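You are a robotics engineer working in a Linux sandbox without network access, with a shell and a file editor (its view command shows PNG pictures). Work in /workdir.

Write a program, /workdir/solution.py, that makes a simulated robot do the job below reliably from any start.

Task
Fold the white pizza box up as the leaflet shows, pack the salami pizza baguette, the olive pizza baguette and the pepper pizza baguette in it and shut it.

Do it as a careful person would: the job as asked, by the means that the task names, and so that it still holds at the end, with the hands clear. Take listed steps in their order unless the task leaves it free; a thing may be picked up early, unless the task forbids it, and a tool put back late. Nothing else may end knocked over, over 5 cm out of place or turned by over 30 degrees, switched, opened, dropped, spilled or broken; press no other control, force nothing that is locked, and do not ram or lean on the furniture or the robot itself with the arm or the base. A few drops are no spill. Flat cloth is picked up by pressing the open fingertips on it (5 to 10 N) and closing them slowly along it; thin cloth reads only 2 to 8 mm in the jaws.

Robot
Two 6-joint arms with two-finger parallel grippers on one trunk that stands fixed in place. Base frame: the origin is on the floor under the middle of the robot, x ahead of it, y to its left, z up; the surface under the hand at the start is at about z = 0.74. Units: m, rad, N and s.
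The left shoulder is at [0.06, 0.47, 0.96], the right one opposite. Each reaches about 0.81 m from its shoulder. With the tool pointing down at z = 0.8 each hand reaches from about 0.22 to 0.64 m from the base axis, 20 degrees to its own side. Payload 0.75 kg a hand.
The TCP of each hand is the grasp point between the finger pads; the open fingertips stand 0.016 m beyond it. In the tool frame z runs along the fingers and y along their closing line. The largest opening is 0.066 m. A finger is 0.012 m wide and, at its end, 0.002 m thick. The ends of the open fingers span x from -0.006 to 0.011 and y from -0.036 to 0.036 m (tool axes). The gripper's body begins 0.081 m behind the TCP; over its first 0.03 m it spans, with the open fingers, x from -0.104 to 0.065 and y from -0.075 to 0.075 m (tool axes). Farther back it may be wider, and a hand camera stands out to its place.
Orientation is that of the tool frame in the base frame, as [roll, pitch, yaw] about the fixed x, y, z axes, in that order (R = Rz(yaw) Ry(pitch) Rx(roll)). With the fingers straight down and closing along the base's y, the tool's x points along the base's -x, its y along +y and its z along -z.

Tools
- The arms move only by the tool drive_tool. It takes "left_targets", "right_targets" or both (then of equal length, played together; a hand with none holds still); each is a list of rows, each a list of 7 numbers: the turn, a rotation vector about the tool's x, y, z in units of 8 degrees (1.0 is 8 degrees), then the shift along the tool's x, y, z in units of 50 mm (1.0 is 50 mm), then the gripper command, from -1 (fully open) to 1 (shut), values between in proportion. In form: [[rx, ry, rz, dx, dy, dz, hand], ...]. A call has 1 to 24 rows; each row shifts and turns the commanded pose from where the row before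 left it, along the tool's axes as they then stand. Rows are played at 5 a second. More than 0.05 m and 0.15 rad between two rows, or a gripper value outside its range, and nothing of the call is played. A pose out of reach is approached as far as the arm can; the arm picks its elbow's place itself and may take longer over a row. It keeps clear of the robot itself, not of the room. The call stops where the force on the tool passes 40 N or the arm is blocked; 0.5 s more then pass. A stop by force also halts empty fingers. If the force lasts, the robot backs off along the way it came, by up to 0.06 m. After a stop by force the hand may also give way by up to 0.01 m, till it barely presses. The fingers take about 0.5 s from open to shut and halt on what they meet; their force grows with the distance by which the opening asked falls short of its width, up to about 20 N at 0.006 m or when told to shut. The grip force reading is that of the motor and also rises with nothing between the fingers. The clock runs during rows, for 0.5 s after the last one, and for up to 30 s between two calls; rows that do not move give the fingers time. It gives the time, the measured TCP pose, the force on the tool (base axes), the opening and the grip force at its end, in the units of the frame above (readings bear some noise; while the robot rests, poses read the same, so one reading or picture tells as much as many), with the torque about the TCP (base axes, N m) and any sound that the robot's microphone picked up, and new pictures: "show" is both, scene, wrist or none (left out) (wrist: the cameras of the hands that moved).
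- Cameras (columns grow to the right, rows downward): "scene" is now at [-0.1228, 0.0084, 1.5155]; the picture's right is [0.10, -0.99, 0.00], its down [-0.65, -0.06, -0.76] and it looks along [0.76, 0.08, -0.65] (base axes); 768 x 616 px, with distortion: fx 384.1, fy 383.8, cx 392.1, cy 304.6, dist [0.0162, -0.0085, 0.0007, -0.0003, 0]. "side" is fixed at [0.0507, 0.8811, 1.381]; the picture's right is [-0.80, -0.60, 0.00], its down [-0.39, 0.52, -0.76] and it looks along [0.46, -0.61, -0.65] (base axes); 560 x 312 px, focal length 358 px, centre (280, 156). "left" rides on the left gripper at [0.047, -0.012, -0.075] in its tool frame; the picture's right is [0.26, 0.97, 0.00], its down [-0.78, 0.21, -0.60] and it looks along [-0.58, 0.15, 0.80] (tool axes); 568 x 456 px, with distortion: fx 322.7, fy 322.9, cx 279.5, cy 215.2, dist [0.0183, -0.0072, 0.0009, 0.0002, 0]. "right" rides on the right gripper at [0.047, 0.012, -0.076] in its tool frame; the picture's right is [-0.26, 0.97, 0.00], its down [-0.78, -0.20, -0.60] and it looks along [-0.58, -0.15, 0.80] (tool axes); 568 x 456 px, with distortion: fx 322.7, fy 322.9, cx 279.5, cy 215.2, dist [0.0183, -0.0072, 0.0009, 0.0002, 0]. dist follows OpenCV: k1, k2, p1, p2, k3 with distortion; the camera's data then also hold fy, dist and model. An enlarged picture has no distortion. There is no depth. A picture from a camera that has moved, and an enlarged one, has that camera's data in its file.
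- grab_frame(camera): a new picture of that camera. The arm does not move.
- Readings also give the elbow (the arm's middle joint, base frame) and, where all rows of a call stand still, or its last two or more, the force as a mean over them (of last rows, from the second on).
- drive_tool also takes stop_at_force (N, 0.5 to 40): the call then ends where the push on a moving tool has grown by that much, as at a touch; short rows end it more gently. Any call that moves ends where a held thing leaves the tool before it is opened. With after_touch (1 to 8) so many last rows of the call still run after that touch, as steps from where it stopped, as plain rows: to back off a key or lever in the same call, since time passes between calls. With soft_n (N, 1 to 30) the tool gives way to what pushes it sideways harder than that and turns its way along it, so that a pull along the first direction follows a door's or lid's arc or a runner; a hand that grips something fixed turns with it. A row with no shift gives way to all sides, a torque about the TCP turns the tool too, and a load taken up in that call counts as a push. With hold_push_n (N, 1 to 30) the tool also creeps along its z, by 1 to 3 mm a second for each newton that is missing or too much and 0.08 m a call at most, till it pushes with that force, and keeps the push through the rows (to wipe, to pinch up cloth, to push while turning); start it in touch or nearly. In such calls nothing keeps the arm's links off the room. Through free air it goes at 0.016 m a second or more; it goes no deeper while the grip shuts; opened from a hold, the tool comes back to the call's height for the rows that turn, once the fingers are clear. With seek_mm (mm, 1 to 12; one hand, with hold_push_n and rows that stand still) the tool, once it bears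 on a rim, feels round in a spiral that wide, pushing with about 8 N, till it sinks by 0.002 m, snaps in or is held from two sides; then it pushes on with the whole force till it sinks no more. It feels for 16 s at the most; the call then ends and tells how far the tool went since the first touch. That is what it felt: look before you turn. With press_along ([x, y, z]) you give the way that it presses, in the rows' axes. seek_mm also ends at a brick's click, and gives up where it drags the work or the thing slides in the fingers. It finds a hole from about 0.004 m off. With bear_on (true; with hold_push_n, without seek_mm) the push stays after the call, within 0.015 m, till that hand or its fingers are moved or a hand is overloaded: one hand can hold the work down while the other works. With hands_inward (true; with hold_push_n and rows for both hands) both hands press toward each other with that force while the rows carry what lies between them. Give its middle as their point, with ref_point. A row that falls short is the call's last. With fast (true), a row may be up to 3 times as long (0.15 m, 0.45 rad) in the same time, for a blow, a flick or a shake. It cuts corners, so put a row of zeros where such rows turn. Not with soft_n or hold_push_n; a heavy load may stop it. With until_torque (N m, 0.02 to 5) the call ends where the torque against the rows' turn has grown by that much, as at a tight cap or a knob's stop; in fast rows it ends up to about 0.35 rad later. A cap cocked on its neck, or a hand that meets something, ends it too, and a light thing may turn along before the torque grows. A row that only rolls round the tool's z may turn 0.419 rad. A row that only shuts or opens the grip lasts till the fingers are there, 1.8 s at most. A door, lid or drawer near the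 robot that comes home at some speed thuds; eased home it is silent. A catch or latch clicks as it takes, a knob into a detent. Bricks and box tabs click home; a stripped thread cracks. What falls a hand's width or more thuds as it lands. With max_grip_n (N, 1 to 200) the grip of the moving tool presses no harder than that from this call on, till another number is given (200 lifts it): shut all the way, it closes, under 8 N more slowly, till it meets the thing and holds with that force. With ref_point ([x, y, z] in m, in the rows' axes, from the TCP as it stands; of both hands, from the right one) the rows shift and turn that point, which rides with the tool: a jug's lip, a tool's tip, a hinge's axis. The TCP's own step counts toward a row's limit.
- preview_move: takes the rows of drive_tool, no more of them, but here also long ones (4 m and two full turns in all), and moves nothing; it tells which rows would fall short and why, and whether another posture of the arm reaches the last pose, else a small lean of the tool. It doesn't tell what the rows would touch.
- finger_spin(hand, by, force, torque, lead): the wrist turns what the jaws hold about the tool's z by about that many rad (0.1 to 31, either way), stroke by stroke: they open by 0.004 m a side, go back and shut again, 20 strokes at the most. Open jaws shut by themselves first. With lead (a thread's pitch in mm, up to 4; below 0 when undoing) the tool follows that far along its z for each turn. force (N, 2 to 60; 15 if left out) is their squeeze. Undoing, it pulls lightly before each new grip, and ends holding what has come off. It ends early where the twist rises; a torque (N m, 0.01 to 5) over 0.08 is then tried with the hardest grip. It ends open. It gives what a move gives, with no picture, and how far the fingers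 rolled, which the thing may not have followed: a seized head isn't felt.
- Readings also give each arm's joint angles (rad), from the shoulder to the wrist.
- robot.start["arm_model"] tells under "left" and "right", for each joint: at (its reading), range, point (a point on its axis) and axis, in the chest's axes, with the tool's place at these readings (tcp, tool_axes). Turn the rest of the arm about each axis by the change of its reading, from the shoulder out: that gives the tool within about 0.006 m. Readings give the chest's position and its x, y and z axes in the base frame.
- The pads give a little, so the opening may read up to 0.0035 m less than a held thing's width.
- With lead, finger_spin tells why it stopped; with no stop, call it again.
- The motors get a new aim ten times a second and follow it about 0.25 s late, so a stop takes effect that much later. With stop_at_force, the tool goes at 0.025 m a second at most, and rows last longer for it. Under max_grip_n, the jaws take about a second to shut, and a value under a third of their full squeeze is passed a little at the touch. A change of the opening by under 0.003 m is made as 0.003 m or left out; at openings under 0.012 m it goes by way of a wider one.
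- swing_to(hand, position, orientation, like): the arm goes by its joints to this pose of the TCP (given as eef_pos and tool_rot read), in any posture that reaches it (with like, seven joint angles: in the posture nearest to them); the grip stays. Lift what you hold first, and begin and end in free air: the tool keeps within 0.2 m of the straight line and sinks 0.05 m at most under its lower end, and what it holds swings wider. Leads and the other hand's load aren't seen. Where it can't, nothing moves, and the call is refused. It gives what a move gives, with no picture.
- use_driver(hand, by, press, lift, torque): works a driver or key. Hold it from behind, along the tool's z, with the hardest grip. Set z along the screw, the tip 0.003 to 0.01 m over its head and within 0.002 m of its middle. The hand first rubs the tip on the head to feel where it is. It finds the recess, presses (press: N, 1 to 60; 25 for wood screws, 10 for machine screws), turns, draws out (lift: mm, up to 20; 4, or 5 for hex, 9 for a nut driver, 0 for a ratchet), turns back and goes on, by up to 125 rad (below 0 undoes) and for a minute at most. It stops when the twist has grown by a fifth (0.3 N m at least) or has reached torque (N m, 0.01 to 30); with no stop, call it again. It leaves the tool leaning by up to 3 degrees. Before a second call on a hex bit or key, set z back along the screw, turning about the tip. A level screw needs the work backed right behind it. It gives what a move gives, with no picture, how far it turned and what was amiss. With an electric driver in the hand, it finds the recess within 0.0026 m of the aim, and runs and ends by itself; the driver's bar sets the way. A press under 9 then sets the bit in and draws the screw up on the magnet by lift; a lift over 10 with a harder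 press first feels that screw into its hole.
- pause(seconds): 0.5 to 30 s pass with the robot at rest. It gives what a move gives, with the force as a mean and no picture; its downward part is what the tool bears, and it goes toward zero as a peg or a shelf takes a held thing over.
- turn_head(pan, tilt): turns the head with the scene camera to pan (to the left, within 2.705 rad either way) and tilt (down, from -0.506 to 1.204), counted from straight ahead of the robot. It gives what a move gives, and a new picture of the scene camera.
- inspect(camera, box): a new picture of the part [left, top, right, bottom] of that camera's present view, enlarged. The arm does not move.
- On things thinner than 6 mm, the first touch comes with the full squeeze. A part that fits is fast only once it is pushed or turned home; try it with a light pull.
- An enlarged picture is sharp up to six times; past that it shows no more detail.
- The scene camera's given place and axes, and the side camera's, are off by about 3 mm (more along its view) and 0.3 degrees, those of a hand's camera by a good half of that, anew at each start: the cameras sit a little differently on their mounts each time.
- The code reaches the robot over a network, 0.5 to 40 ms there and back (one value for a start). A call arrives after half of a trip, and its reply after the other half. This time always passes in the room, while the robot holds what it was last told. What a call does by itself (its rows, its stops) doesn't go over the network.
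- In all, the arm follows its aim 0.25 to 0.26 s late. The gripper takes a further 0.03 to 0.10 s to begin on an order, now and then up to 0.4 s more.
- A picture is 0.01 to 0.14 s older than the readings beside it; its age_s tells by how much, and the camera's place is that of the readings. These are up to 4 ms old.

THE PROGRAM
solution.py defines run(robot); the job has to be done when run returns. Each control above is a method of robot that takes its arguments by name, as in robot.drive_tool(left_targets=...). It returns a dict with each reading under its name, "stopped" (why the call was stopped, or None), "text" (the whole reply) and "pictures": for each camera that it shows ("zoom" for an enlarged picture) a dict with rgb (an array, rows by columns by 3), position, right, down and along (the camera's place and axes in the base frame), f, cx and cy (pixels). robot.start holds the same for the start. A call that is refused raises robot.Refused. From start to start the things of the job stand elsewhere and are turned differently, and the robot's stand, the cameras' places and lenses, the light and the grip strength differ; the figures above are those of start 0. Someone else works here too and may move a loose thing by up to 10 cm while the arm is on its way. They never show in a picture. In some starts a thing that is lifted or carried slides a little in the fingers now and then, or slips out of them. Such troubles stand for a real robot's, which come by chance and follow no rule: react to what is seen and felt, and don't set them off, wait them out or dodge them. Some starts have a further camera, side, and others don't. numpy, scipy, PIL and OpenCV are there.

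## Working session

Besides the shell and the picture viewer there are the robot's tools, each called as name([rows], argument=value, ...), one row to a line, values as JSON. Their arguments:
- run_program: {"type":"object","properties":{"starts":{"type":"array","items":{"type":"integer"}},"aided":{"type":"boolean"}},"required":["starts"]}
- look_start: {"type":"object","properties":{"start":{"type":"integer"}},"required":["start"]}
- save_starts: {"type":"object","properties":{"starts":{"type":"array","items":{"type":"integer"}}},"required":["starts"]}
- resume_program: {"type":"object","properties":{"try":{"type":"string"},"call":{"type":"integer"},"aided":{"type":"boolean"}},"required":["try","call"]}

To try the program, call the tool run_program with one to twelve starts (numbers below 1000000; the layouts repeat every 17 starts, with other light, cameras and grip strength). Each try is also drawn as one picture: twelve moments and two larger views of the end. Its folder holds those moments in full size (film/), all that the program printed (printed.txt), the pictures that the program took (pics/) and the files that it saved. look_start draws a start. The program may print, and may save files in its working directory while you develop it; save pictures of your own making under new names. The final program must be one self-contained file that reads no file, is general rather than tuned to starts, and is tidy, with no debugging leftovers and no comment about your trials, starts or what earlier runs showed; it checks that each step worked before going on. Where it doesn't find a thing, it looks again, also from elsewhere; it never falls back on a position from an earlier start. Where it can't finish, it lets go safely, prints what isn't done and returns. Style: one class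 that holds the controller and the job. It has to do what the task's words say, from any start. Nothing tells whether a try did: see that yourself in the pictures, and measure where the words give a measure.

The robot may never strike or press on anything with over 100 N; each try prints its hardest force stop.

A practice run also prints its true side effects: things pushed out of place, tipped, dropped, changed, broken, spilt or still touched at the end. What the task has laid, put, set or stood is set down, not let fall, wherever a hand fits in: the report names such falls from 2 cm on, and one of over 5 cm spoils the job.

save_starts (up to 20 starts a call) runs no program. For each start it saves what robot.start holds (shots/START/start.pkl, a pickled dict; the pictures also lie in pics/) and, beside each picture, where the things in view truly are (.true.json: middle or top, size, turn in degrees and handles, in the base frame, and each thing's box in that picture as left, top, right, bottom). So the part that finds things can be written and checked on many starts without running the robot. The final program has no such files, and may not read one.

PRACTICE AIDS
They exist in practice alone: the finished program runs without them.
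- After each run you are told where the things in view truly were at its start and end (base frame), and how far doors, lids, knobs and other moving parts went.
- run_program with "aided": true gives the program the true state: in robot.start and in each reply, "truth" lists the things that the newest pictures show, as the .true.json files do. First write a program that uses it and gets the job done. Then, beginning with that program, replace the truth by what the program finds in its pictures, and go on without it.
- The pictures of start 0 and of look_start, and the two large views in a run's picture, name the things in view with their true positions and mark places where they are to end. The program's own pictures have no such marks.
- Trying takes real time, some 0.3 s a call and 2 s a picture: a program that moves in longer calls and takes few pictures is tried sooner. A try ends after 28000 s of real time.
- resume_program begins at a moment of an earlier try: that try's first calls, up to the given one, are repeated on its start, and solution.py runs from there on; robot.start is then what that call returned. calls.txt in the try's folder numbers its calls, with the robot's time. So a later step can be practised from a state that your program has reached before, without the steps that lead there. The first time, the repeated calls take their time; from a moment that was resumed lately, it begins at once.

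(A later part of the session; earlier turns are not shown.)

View /tmp/ev.png

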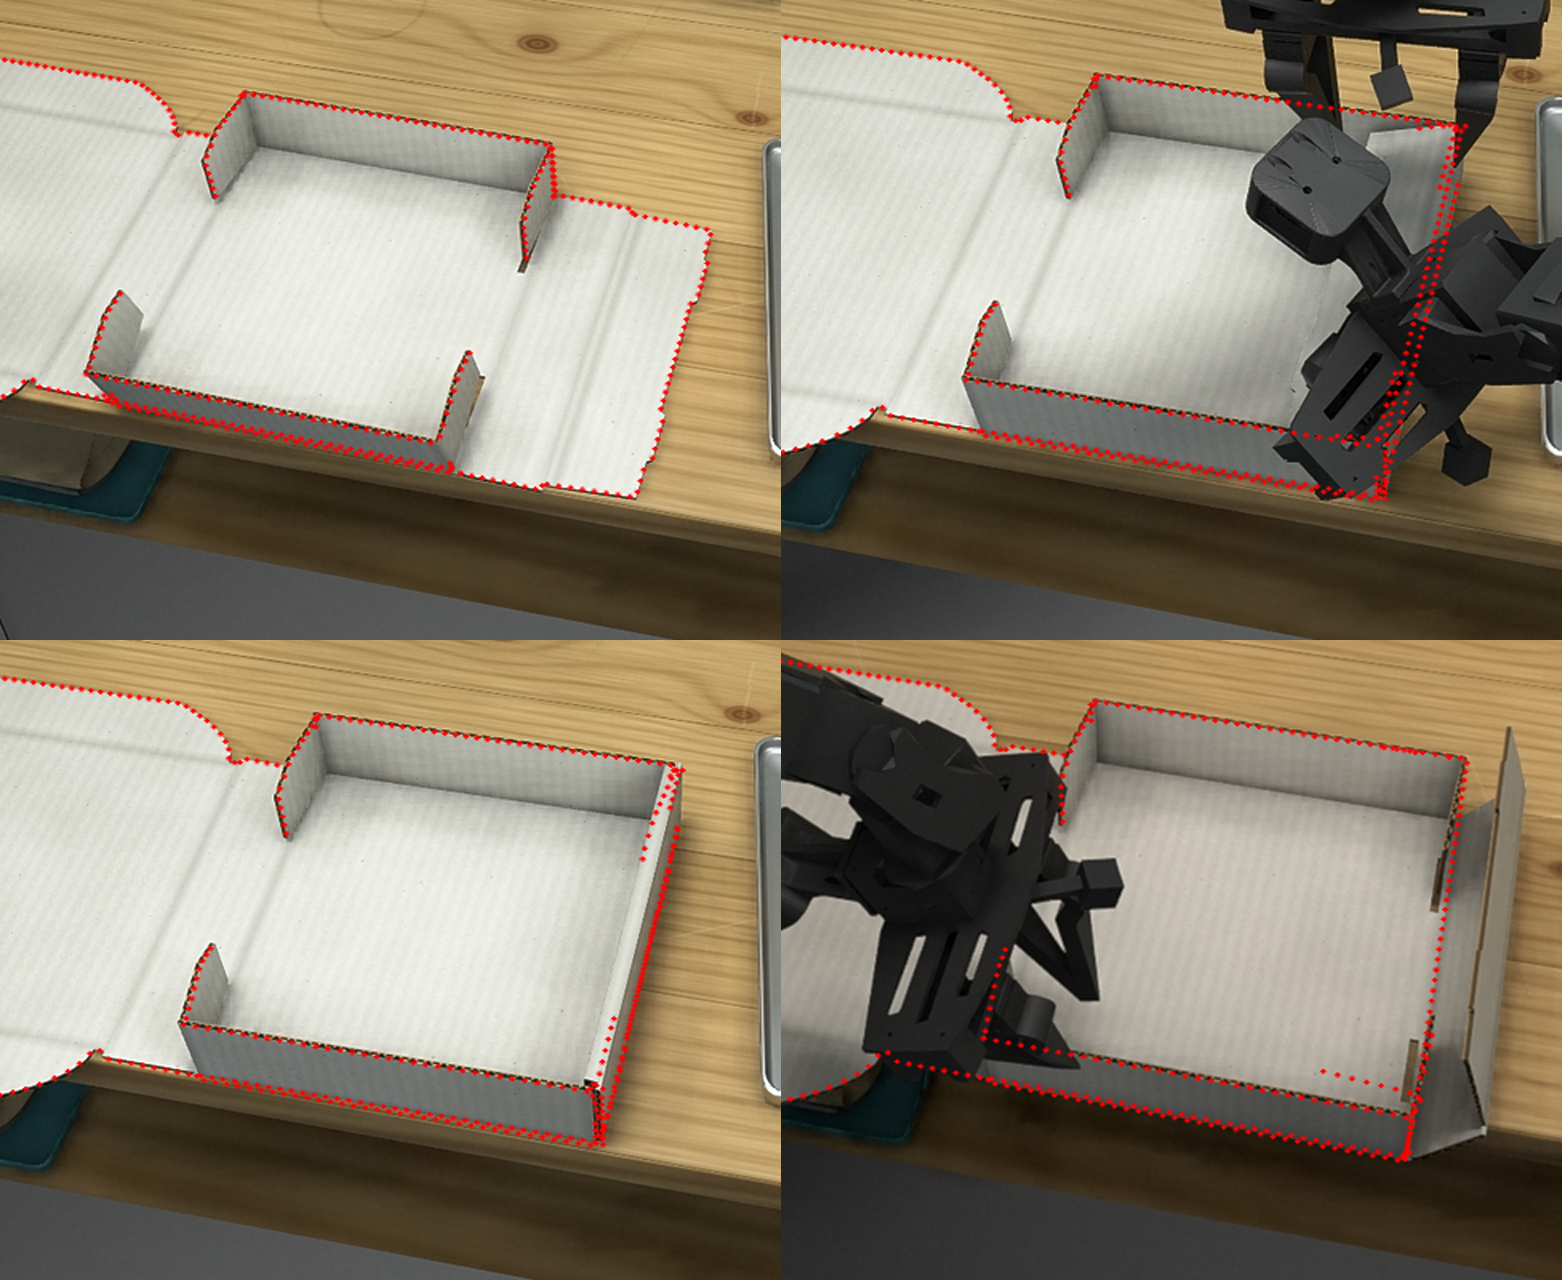

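```bash
cd /workdir && wc -l src/*.py job.py wrap.py && cat src/a_head.py src/b_move.py
```

```text
   289 src/a_head.py
   277 src/b_move.py
   337 src/c_see.py
   366 src/d_fold.py
   276 src/e_pack.py
  1545 job.py
   127 wrap.py
  3217 total
"""Fold a pizza box as its leaflet shows, pack three baguettes in it and shut it.

One filter holds the box's place, its hinge angles and the errors of the cameras and the arms.
It is fed by fitting the card's edges to pictures. Every step is planned in the box's frame,
checked by a new look and repeated if it has missed.

Box frame: the origin is under the middle of the bottom, X points away from the robot, Y toward
the lid and Z up. A hand pose is (point between the fingertips, orientation, opening) in it.
Lengths are in metres. Angles are in degrees, except for joints and inside the filter.
"""
from functools import partial
from itertools import product
from types import SimpleNamespace

import cv2
import numpy as np
from scipy.ndimage import gaussian_filter1d, map_coordinates
from scipy.spatial import cKDTree
from scipy.spatial.transform import Rotation


def vec(*values):
    return np.array(values, float)


def unit(v):
    return v / (np.linalg.norm(v, axis=-1, keepdims=True) + 1e-12)


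def sind(angle):
    return np.sin(np.radians(angle))


def cosd(angle):
    return np.cos(np.radians(angle))


def heading(v):
    return np.degrees(np.arctan2(v[1], v[0]))


def rotmat(v):
    return cv2.Rodrigues(np.asarray(v, float))[0]


def rotvec(matrix):
    return Rotation.from_matrix(matrix).as_rotvec()


def Rx(angle):
    return rotmat((np.radians(angle), 0, 0))


def Ry(angle):
    return rotmat((0, np.radians(angle), 0))


def Rz(angle):
    return rotmat((0, 0, np.radians(angle)))


def steps(first, last, size):
    """Even steps of at most this size, without the first value and with the last."""
    return np.linspace(first, last, int(np.ceil(abs(last - first) / size)) + 1)[1:]


def block(*spans, spacing=0.014):
    """Points on the faces of a cuboid."""
    axes = [np.r_[low, steps(low, high, spacing)] for low, high in spans]
    return np.array([p for p in product(*axes) if any(v in span for v, span in zip(p, spans))])


def mirrored(outline):
    return [(-x, y) for x, y in outline[::-1]]


def symmetric(*half):
    return list(half) + mirrored(half)


# The arms.
SHOULDER = {"left": vec(0.06, 0.47, 0.96), "right": vec(0.06, -0.47, 0.96)}
SENSE = {"left": -1, "right": 1}
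UPPER_ARM, UPPER_ARM_BEND, FOREARM, HAND = 0.30585, 0.1958, 0.300, 0.1997
TOOL_AXES = np.array([[0, 0, 1], [0, 1, 0], [-1, 0, 0]], float)
JOINT_RANGE = np.radians([[-170, -100, 14, -172, 6, -172], [170, 69, 170, 172, 124, 172]])
JOINT_EASE = np.radians([[-170, -90, 34, -170, 21, -170], [170, 65.5, 165, 170, 120, 170]])
PARKED = np.radians([-28, -14, 104, 0, 90, 0])
OPEN = 0.066
TIP = vec(0.002, 0, 0.016)
DOWN = np.diag([-1.0, 1, -1])
JAWS_X, JAWS_X_FLIPPED = Rz(-90) @ DOWN, Rz(90) @ DOWN
LEVEL = Ry(-90) @ JAWS_X
FINGER = block((-0.008, 0.008), (0, 0.02), (-0.09, -0.04))
FINGER = np.vstack([FINGER, block((-0.006, 0.006), (0, 0.004), (-0.028, 0))])
HAND_BODY = {name: np.vstack([
    block((-0.035, 0.035), (-0.075, 0.075), (-0.111, -0.081)),
    block((-0.032, 0.032), (-0.03, 0.03), (-0.22, -0.111)),
    block((-0.104, -0.06), (-0.022, 0.022), (-0.125, -0.085)),
    block((-0.07, -0.03), (-0.015, 0.015), (-0.15, -0.115)),
    block((0.035, 0.065), (sense * 0.012 - 0.013, sense * 0.012 + 0.013), (-0.095, -0.068)),
]) - TIP for name, sense in SENSE.items()}
JOINT_STRIDE = np.radians([4, 4, 6, 8, 7, 8])

# The room: the middle of the arms' workspace, and heights over the table.
WORKSPACE = vec(0.48, 0.2, 0.74, 0)
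PLATFORM_FRONT, PLATFORM_HEIGHT, CLUTTER_HEIGHT = 0.16, 0.093, 0.12

# The food. A shape is half its length, half its width and its corners' radius.
SAUCE, SAUCE_HEIGHT, TRAY, TRAY_FLOOR = (0.069, 0.021, 0.018), 0.02, (0.125, 0.1, 0.01), 0.004
SLOTS = {"salami": 0.055, "olive": -0.018, "pepper": -0.056}
LIFT = 0.08


def arm_frames(name, q):
    """The fingertip point, the tool's axes, and the axis and origin of each joint."""
    sense, q = SENSE[name], np.degrees(q)
    turret = Rz(sense * q[0])
    elbow = SHOULDER[name] + UPPER_ARM * (turret @ Ry(q[1] + np.degrees(UPPER_ARM_BEND) - 90))[:, 0]
    forearm = turret @ Ry(q[1] + q[2] - 90)
    wrist = elbow + FOREARM * forearm[:, 0]
    rolled = forearm @ Rx(sense * q[3])
    tool = rolled @ Ry(q[4]) @ Rx(sense * q[5]) @ TOOL_AXES
    axes = [vec(0, 0, sense), turret[:, 1], turret[:, 1],
            sense * forearm[:, 0], rolled[:, 1], sense * tool[:, 2]]
    origins = [SHOULDER[name]] * 2 + [elbow] + [wrist] * 3
    return wrist + tool @ (TIP + (0, 0, HAND)), tool, np.array(axes), np.array(origins)


def arm_joints(name, point, tool):
    """The joint angles for a fingertip point and the tool's axes; a straight arm if too far."""
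    sense = SENSE[name]
    wrist = point - tool @ (TIP + (0, 0, HAND)) - SHOULDER[name]
    span = min(np.linalg.norm(wrist), UPPER_ARM + FOREARM - 1e-6)
    rise = np.arctan2(wrist[2], np.hypot(*wrist[:2]))
    upper = rise + np.arccos((UPPER_ARM**2 + span**2 - FOREARM**2) / (2 * UPPER_ARM * span))
    fore = rise - np.arccos((FOREARM**2 + span**2 - UPPER_ARM**2) / (2 * FOREARM * span))
    m = (Rz(heading(wrist)) @ rotmat((0, -fore, 0))).T @ tool @ TOOL_AXES.T
    return vec(sense * np.radians(heading(wrist)), np.pi / 2 - upper - UPPER_ARM_BEND,
               upper - fore + UPPER_ARM_BEND, sense * np.arctan2(m[1, 0], -m[2, 0]),
               np.arccos(np.clip(m[0, 0], -1, 1)), sense * np.arctan2(m[0, 1], m[0, 2]))


def within(q, limits):
    return bool(((q >= limits[0]) & (q <= limits[1])).all())


def by_finger(side, point, tool, opening, back=0.0):
    """The pose that puts one finger's inner face at a point, this far back from its end."""
    return point - tool @ vec(0, side * opening / 2, -back), tool, opening


def moved(pose, offset):
    return (pose[0] + offset, *pose[1:])


def drawn_back(pose, distance):
    return moved(pose, -distance * pose[1][:, 2])


def joint_lag(q, way):
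    """How far the soft joints stay behind their aim, by weight and by friction."""
    out = UPPER_ARM * np.sin(q[1] + UPPER_ARM_BEND) + FOREARM * np.sin(q[1] + q[2]) - 0.42
    weight = vec(0, -0.42 - 3.6 * out, 0.15 + 1.9 * out, 0, -0.15 - 1.3 * out, 0)
    return np.radians(weight + way * vec(0.15, 0.95 + 2.1 * out, 0.45, 0.25, 0.3, 0.2))


# The blank, drawn flat. Each panel has a parent, a point on its hinge, its axis and an outline.
CARD, WALL = 0.003, 0.0495
SIDE = [(0.1065, -0.1045), (0.156, -0.1045), (0.156, 0.1045), (0.1065, 0.1045)]
FRONT_EAR = [(0.11, -0.164), (0.1445, -0.164), (0.1545, -0.1445), (0.1545, -0.1033), (0.11, -0.1033)]
BACK_EAR = [(0.11, 0.1033), (0.1545, 0.1033), (0.1545, 0.14), (0.1445, 0.1595), (0.11, 0.1595)]
WING = [(0.1015, 0.1625), (0.11, 0.164), (0.121, 0.172), (0.131, 0.184), (0.1433, 0.206),
        (0.1433, 0.3365), (0.1015, 0.352)]
PANELS = {
    "bottom": (None, None, None, symmetric((0.1065, -0.1065), (0.1065, 0.1065))),
    "near side": ("bottom", (-0.1065, 0), (0, 1), mirrored(SIDE)),
    "far side": ("bottom", (0.1065, 0), (0, -1), SIDE),
    "near back ear": ("near side", (0, 0.1033), (1, 0), mirrored(BACK_EAR)),
    "far back ear": ("far side", (0, 0.1033), (1, 0), BACK_EAR),
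    "near front ear": ("near side", (0, -0.1033), (-1, 0), mirrored(FRONT_EAR)),
    "far front ear": ("far side", (0, -0.1033), (-1, 0), FRONT_EAR),
    "front wall": ("bottom", (0, -0.1065), (-1, 0), symmetric((0.108, -0.1567), (0.108, -0.1065))),
    "wall top": ("front wall", (0, -0.1557), (-1, 0), symmetric((0.1035, -0.1626), (0.1035, -0.1557))),
    "inner wall": ("wall top", (0, -0.1626), (-1, 0), symmetric(
        (0.043, -0.2105), (0.045, -0.2135), (0.077, -0.2135), (0.079, -0.2105), (0.101, -0.2105),
        (0.1035, -0.1626))),
    "back wall": ("bottom", (0, 0.1065), (1, 0), symmetric((0.107, 0.1065), (0.107, 0.1559))),
    "lid": ("back wall", (0, 0.1559), (1, 0), symmetric((0.103, 0.1559), (0.103, 0.359))),
    "near wing": ("lid", (-0.1015, 0), (0, 1), mirrored(WING)),
    "far wing": ("lid", (0.1015, 0), (0, -1), WING),
    "flap": ("lid", (0, 0.3575), (1, 0), symmetric((0.0965, 0.3575), (0.086, 0.3995))),
}
NAMES = list(PANELS)
SIDES = {"far": 1, "near": -1}
LEAST_TO_SCOOP = 11
TRIES = 4


def draw_blank():
    """A map of the flat blank, one cell a millimetre, that holds the number of each panel."""
    cells = np.full((700, 400), -1, np.int16)
    for number, (*_, outline) in enumerate(PANELS.values()):
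        corners = np.round((np.array(outline) + (0.2, 0.25)) * 16000).astype(np.int32)
        cv2.fillPoly(cells, [corners], number, shift=4)
    return cells


BLANK = draw_blank()


def panel_at(points):
    cell = np.clip((points[..., :2] + (0.2005, 0.2505)) * 1000, 0, (399, 699)).astype(int)
    return BLANK[cell[..., 1], cell[..., 0]]


def sample_rims():
    """Points along every panel's outline: place, outward way, panel, and whether it is cut."""
    rows = []
    for number, (*_, outline) in enumerate(PANELS.values()):
        for a, b in zip(np.array(outline), np.roll(outline, -1, 0)):
            count, along = int(np.linalg.norm(b - a) / 0.006), unit(b - a)
            rows += [(*(a + (b - a) * (k + 0.5) / count), 0, along[1], -along[0], 0, number)
                     for k in range(count)]
    rows = np.array(rows)
    point, out = rows[:, :3], rows[:, 3:6]
    return point, out, rows[:, 6].astype(int), panel_at(point + 0.0015 * out) < 0


def carried_by(hinge):
    """The panels that turn with this one."""
    return [hinge] + [n for child in NAMES if PANELS[child][0] == hinge for n in carried_by(child)]


def panel_frames(angles):
    """For hinge angles by name: how each panel is turned and shifted from the flat drawing."""
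    frames = {"bottom": (np.eye(3), vec(0, 0, CARD / 2))}
    for name, (parent, pivot, axis, _) in list(PANELS.items())[1:]:
        turn, shift = frames[parent]
        turned = turn @ rotmat(vec(*axis, 0) * np.radians(angles[name]))
        frames[name] = turned, shift + (turn - turned) @ vec(*pivot, 0)
    return frames


RIM_POINT, RIM_OUT, RIM_PANEL, RIM_CUT = sample_rims()
FACE_POINT = np.array(list(product(np.arange(-0.15, 0.16, 0.012), np.arange(-0.21, 0.4, 0.012), [0])))
FACE_POINT = FACE_POINT[panel_at(FACE_POINT) >= 0]
CARD_POINT, CARD_PANEL = np.vstack([FACE_POINT, RIM_POINT]), np.r_[panel_at(FACE_POINT), RIM_PANEL]
CARRIES = np.array([[name in carried_by(hinge) for hinge in NAMES[1:]] for name in NAMES])

# The filter's state. JITTER is the error of one picture alone, and BOX is x, y, z and yaw. An arm
# has six joint offsets, a shift of its base, and the shift and the turn of its camera's mount.
JITTER, HEAD, BOX, ANGLES = np.arange(6), np.arange(6, 12), np.arange(12, 16), np.arange(16, 30)
ARM = {"left": np.arange(30, 45), "right": np.arange(45, 60)}
HINGE = dict(zip(NAMES[1:], ANGLES))
ARM_DOUBT = np.r_[np.radians([1.3, 0.6, 0.6, 4, 2, 2.2]), 0.008, 0.004, 0.003, [0.0018] * 3, [0.002] * 3]
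FIRST_DOUBT = np.r_[[1] * 6, 0.002, 0.002, 0.004, [0.004] * 3, 1, 1, 0.001, 1, [0.002] * 14,
                    ARM_DOUBT, ARM_DOUBT]


def project(picture, camera, points):
    """The pixels of points, for a camera given as its place and axes."""
    seen = (points - camera[0]) @ camera[1]
    depth = np.maximum(seen[..., 2], 1e-3)
    x, y = seen[..., 0] / depth, seen[..., 1] / depth
    if picture.get("dist") is not None:
        k1, k2, p1, p2, k3 = picture["dist"]
        r = np.minimum(x * x + y * y, 2)
        gain = 1 + r * (k1 + r * (k2 + r * k3))
        x, y = (x * gain + 2 * p1 * x * y + p2 * (r + 2 * x * x),
                y * gain + 2 * p2 * x * y + p1 * (r + 2 * y * y))
    return np.stack([picture["cx"] + picture["f"] * x,
                     picture["cy"] + picture.get("fy", picture["f"]) * y], -1)


def sample(image, pixels, outside=0.0):
    return map_coordinates(image, [pixels[..., 1], pixels[..., 0]], order=1, cval=outside)


def disc(radius):
    return cv2.getStructuringElement(cv2.MORPH_ELLIPSE, (2 * int(radius) + 1,) * 2)



def outside(points, shape):
    """How far points lie outside a rounded rectangle; below 0 inside."""
    past = np.abs(points) - shape[:2] + shape[2]
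    return np.linalg.norm(np.maximum(past, 0), axis=-1) + np.minimum(past.max(-1), 0) - shape[2]


class BoxPacker:
    """The controller and the job. A step that misses raises RuntimeError and is tried anew."""

    def __init__(self, robot):
        self.robot, self.reading, self.heard = robot, robot.start, ""
        self.state = np.zeros(len(FIRST_DOUBT))
        self.state[BOX] = WORKSPACE
        self.doubt = np.diag(FIRST_DOUBT**2)
        self.unseen, self.resting = set(), np.zeros(len(HINGE))
        self.random = np.random.default_rng(0)
        self.edge, self.free = 0.25, (1.0, -1.0)
        self.tray = None
        self.tray_moved = vec(0, 0, 0)
        self.scene, self.surveyed = robot.start["pictures"]["scene"], False
        self.left, self.right = self.arms = [SimpleNamespace(name=name) for name in SHOULDER]
        for arm in self.arms:
            self.take_over(arm)
            arm.opening, arm.adrift = OPEN, True

    # ---- Driving the arms ----

    def call(self, control, **arguments):
        try:
            reply = getattr(self.robot, control)(**arguments)
        except self.robot.Refused as refusal:
            for arm in self.arms:
                arm.adrift = True
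            raise RuntimeError(f"{control} was refused: {refusal}") from refusal
        if "left_eef_pos" in reply:
            self.reading = reply
        self.heard += "".join(line for line in reply["text"].split("\n") if "heard" in line)
        return reply

    def wait(self, seconds):
        for _ in range(seconds // 10):
            self.call("pause", seconds=10)

    def read(self, arm, name):
        return self.reading[f"{arm.name}_{name}"]

    def width(self, arm):
        return self.read(arm, "grip_width")

    def joints(self, arm):
        tool = Rotation.from_euler("xyz", self.read(arm, "tool_rot")).as_matrix()
        return arm_joints(arm.name, self.read(arm, "eef_pos") + tool @ TIP, tool)

    def take_over(self, arm):
        """Go on from the measured pose, which is the commanded one after a stop or a swing."""
        arm.aim = arm.sent = arm.farthest = self.joints(arm)
        arm.way, arm.trim, arm.lead = np.zeros((3, 6))
        arm.adrift = False

    def regain(self, arm):
        """Make the commanded pose known again after the arm has given way by itself."""
        if arm.adrift:
            self.call("swing_to", hand=arm.name, position=list(self.read(arm, "eef_pos")),
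                      orientation=list(self.read(arm, "tool_rot")),
                      like=list(self.read(arm, "joint angles")))
            self.take_over(arm)

    def hand(self, arm, q=None):
        """The pose at which the arm is aimed, or the one that it has at these joint readings."""
        errors = self.state[ARM[arm.name]]
        point, tool = arm_frames(arm.name, (arm.aim if q is None else q) + errors[:6])[:2]
        return self.to_box(point + errors[6:9]), self.box_frame()[1].T @ tool, arm.opening

    def solve(self, arm, point, tool):
        errors = self.state[ARM[arm.name]]
        point, tool = self.to_room(point) - errors[6:9], self.box_frame()[1] @ tool
        return arm_joints(arm.name, point, tool) - errors[:6]

    def reaches(self, arm, point, tool):
        return within(self.solve(arm, point, tool)[1:3], JOINT_EASE[:, 1:3])

    def leaning(self, arm, point, tool):
        """The tool's axes, leaned toward the shoulder as far as the reach asks."""
        away = point - self.to_box(SHOULDER[arm.name])
        tools = [rotmat(unit(vec(away[1], -away[0], 0)) * np.radians(angle)) @ tool for angle in range(55)]
        return next((tool for tool in tools if self.reaches(arm, point, tool)), tools[-1])

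    def facing(self, arm, point, least):
        """The axes of a tool with level fingertips that leans toward its side, easy on the joints."""
        away = heading(point - self.to_box(SHOULDER[arm.name]))
        tools = (Rz(away + SENSE[arm.name] * turn) @ Ry(-lean) @ DOWN
                 for lean in range(least, 55) for turn in range(0, 50, 3))
        easy = (tool for tool in tools if within(self.solve(arm, point, tool), JOINT_EASE))
        return next(easy, Rz(away) @ Ry(-55) @ DOWN)

    def rows_to(self, arm, q, opening, leading):
        """The rows that bring the arm to these joint angles, led by what the joints will lag."""
        change = q - arm.farthest
        if leading:
            turned = (change * arm.way <= 0) & (np.abs(change) > 0.001)
            arm.way = np.where(turned, np.sign(change), arm.way)
            arm.lead = joint_lag(q, arm.way) + arm.trim
        arm.farthest = np.where((change * arm.way > 0) | (not leading), q, arm.farthest)
        (start, first), (end, last) = (arm_frames(arm.name, x)[:2] for x in (arm.sent, q + arm.lead))
        shift, turn = end - start - (last - first) @ TIP, rotvec(first.T @ last)
        count = int(max(np.linalg.norm(shift) / 0.049, np.linalg.norm(turn) / 0.148)) + 1
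        arm.aim, arm.sent, arm.opening = q, q + arm.lead, opening
        return [np.r_[turn / count / np.radians(8), shift @ first @ rotmat(turn * k / count) / count / 0.05,
                      np.clip(1 - 2 * opening / OPEN, -1, 1)].tolist() for k in range(count)]

    def play(self, arms, courses, may_stop=False, **options):
        """Drive each arm through its (joints, opening) targets. Returns whether all were played."""
        for arm, course in zip(arms, courses):
            if not all(within(q, JOINT_RANGE) for q, _ in course):
                raise RuntimeError(f"the {arm.name} arm doesn't reach")
        pressing = "hold_push_n" in options
        if pressing:
            options["press_along"] = (-arm_frames(arms[0].name, arms[0].sent)[1][2]).tolist()
            arms[0].adrift = True
        rows = []
        for targets in zip(*courses):
            new = [self.rows_to(arm, *target, not pressing) for arm, target in zip(arms, targets)]
            count = max(map(len, new))
            rows += zip(*(part + [[0.0] * 6 + part[-1][6:]] * (count - len(part)) for part in new))
        for first in range(0, len(rows), 24):
            parts = zip(arms, zip(*rows[first:first + 24]))
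            targets = {f"{arm.name}_targets": list(part) for arm, part in parts}
            reply = self.call("drive_tool", **targets, **options)
            if reply["stopped"] or "out of reach" in reply["text"]:
                for arm in arms:
                    self.take_over(arm)
                    arm.adrift = not may_stop
                if may_stop:
                    return False
                raise RuntimeError(f"the arm was stopped: {reply['stopped'] or 'out of reach'}")
        return True

    def follow(self, arm, poses, stride=0.025, **options):
        """Move the hand through these poses on straight ways."""
        course = []
        for start, end in zip([self.hand(arm)] + poses, poses):
            shift, turn = end[0] - start[0], rotvec(start[1].T @ end[1])
            count = max(1, np.linalg.norm(shift) / stride, np.linalg.norm(turn) / 0.096)
            course += [(self.solve(arm, start[0] + share * shift, start[1] @ rotmat(share * turn)),
                        start[2] + share * (end[2] - start[2])) for share in steps(0, 1, 1 / count)]
        return self.play([arm], [course], **options)

    def shift(self, arm, offset, **options):
        return self.follow(arm, [moved(self.hand(arm), offset)], **options)

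    def set_jaws(self, arm, openings, **options):
        return self.play([arm], [[(arm.aim, opening) for opening in openings]], **options)

    def arrive(self, arm, pose):
        """Glide to a pose through free air, and trim the joints until the readings agree."""
        start = self.hand(arm)[0]
        self.follow(arm, [moved(pose, share * 0.015 * unit(start - pose[0])) for share in (1, 0.4, 0.12, 0)
                          if share * 0.015 <= np.linalg.norm(start - pose[0])])
        for _ in range(3):
            point, tool, _ = self.hand(arm, self.joints(arm))
            if np.linalg.norm(point - pose[0]) < 0.0015 and np.linalg.norm(rotvec(tool.T @ pose[1])) < 0.01:
                break
            miss = arm.aim - self.joints(arm)
            miss[np.abs(miss) < 0.0012] = 0
            friction = joint_lag(arm.aim, 1) - joint_lag(arm.aim, 0)
            change = np.where(miss * arm.way < 0, -0.3 * np.sign(miss) * friction, 0.9 * miss)
            arm.trim = np.clip(arm.trim + change, -0.025, 0.025)
            arm.way, arm.farthest = np.where(miss != 0, np.sign(miss), arm.way), arm.aim
            self.set_jaws(arm, [arm.opening])

    def press_down(self, arm, force, **options):
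        self.set_jaws(arm, [arm.opening] * 10, hold_push_n=force, **options)

    def drag(self, arm, offset, force):
        """Slide what lies under the fingertips, make up for what the arm trails, and lift off."""
        self.press_down(arm, force)
        goal = self.hand(arm, self.joints(arm))[0] + offset @ self.box_frame()[1]
        for _ in range(3):
            miss = (goal - self.hand(arm, self.joints(arm))[0]) * (1, 1, 0)
            if np.linalg.norm(miss) > 0.002:
                self.shift(arm, miss, stride=0.007, hold_push_n=force)
        self.regain(arm)
        self.shift(arm, (0, 0, 0.06))

    def carry(self, place, arms, poses, shares=None, **options):
        """Slide the box to a place (x, y). Each hand has one pose, or one for each share of the way."""
        start = self.state[BOX].copy()
        change = vec(*place, start[2], 0) - start
        if shares is None:
            shares = steps(0, 1, 0.008 / max(0.016, np.hypot(*change[:2]), 0.23 * abs(change[3])))
        courses = [[] for _ in arms]
        for number, share in enumerate(shares):
            self.state[BOX] = start + share * change
            for arm, course, pose in zip(arms, courses, poses):
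                point, tool, opening = pose[number] if isinstance(pose, list) else pose
                course.append((self.solve(arm, point, tool), opening))
        self.state[BOX] = start
        self.play(arms, courses, **options)
        self.state[BOX] = start + change

    def body(self, arm, q, opening):
        """Points on the fingers, the hand and the forearm."""
        errors = self.state[ARM[arm.name]]
        point, tool, _, origins = arm_frames(arm.name, q + errors[:6])
        finger = FINGER + (0, opening / 2, 0)
        hand = point + np.vstack([finger, finger * (1, -1, 1), HAND_BODY[arm.name]]) @ tool.T
        forearm = np.linspace(origins[2], origins[3], 16)[:, None] + 0.032 * np.vstack([np.eye(3), -np.eye(3)])
        return np.vstack([hand, forearm.reshape(-1, 3)]) + errors[6:9]

    def room_gap(self, points):
        """How far points stay from the platform, the table, the tray and the things beside them."""
        x, y, z = (points - (0, 0, self.state[BOX[2]])).T
        (right, left), front = self.free, self.edge - x
        solids = [(x - PLATFORM_FRONT, z - PLATFORM_HEIGHT), (front, z), (front, z - 0.025, y - right),
                  (front, z - CLUTTER_HEIGHT, np.minimum(y - right + 0.25, left - 0.01 - y))]
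        return min(np.max(gaps, 0).min() for gaps in solids)

    def gaps(self, arm, targets):
        """How far the arm stays from everything else at each of these (joints, opening) targets."""
        other = self.left if arm is self.right else self.right
        near = cKDTree(np.vstack([self.card_points(), self.body(other, other.aim, other.opening)]))
        bodies = (self.body(arm, *target) for target in targets)
        return np.array([min(near.query(body, distance_upper_bound=0.05)[0].min(), self.room_gap(body))
                         for body in bodies])

    def travel(self, arm, goal, opening):
        """Take the arm to these joint angles by the clearest of several routes."""
        self.regain(arm)
        arm.trim, routes = np.zeros(6), [[goal]]
        for lift in np.radians([6, 14, 26, 40]):
            up = vec(0, -lift, 0, 0, 0, 0)
            routes += [[arm.aim + up, goal + up, goal], [arm.aim + up, PARKED, goal + up, goal]]
        best = np.inf
        for route in routes:
            joints = [a + share * (b - a) for a, b in zip([arm.aim] + route, route)
                      for share in steps(0, 1, 1 / max(1, np.linalg.norm((b - a) / JOINT_STRIDE)))]
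            if 0.1 * len(joints) < best and all(within(q, JOINT_RANGE) for q in joints):
                course = list(zip(joints, np.linspace(arm.opening, opening, len(joints) + 1)[1:]))
                gaps = self.gaps(arm, course)
                cost = 0.1 * len(course) + (np.maximum(0.045 - gaps, 0)**2).sum() / 0.012**2
                if cost < best and gaps[2:-2].min(initial=1) > 0.008:
                    best, chosen = cost, course
        if best == np.inf:
            raise RuntimeError(f"the {arm.name} arm finds no free way")
        self.play([arm], [chosen])

    def park(self, arm):
        if np.abs(arm.aim - PARKED).max() > 0.1:
            self.travel(arm, PARKED, max(arm.opening, 0.03))

    def approach(self, arm, pose, hover=None):
        """Travel to a pose near the card, look from there, and glide in if the box still stands."""
        hover = hover or drawn_back(pose, 0.055)
        self.travel(arm, self.solve(arm, *hover[:2]), hover[2])
        before = self.to_room(pose[0])
        self.look(arm)
        if np.linalg.norm(self.to_room(pose[0]) - before) > 0.02:
            raise RuntimeError("the box has moved")
        self.follow(arm, [hover])
        self.arrive(arm, pose)

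    def pinch(self, arm):
        self.set_jaws(arm, [0.022, 0.013, 0, 0, 0])
        self.check_pinch(arm)

    def holds(self, arm):
        return 0.0009 < self.width(arm) < 0.007

    def check_pinch(self, arm):
        if not self.holds(arm):
            raise RuntimeError(f"the {arm.name} hand doesn't hold the card")

    def let_go(self, arm, opening=0.026, back=0.06):
        self.set_jaws(arm, [opening] * 3, max_grip_n=200)
        self.follow(arm, [drawn_back(self.hand(arm), back)])

    def clear_view(self, arm, angles):
        """Park an arm and see where the hinges stand that it has moved."""
        self.expect(angles)
        self.park(arm)
        self.look()
```

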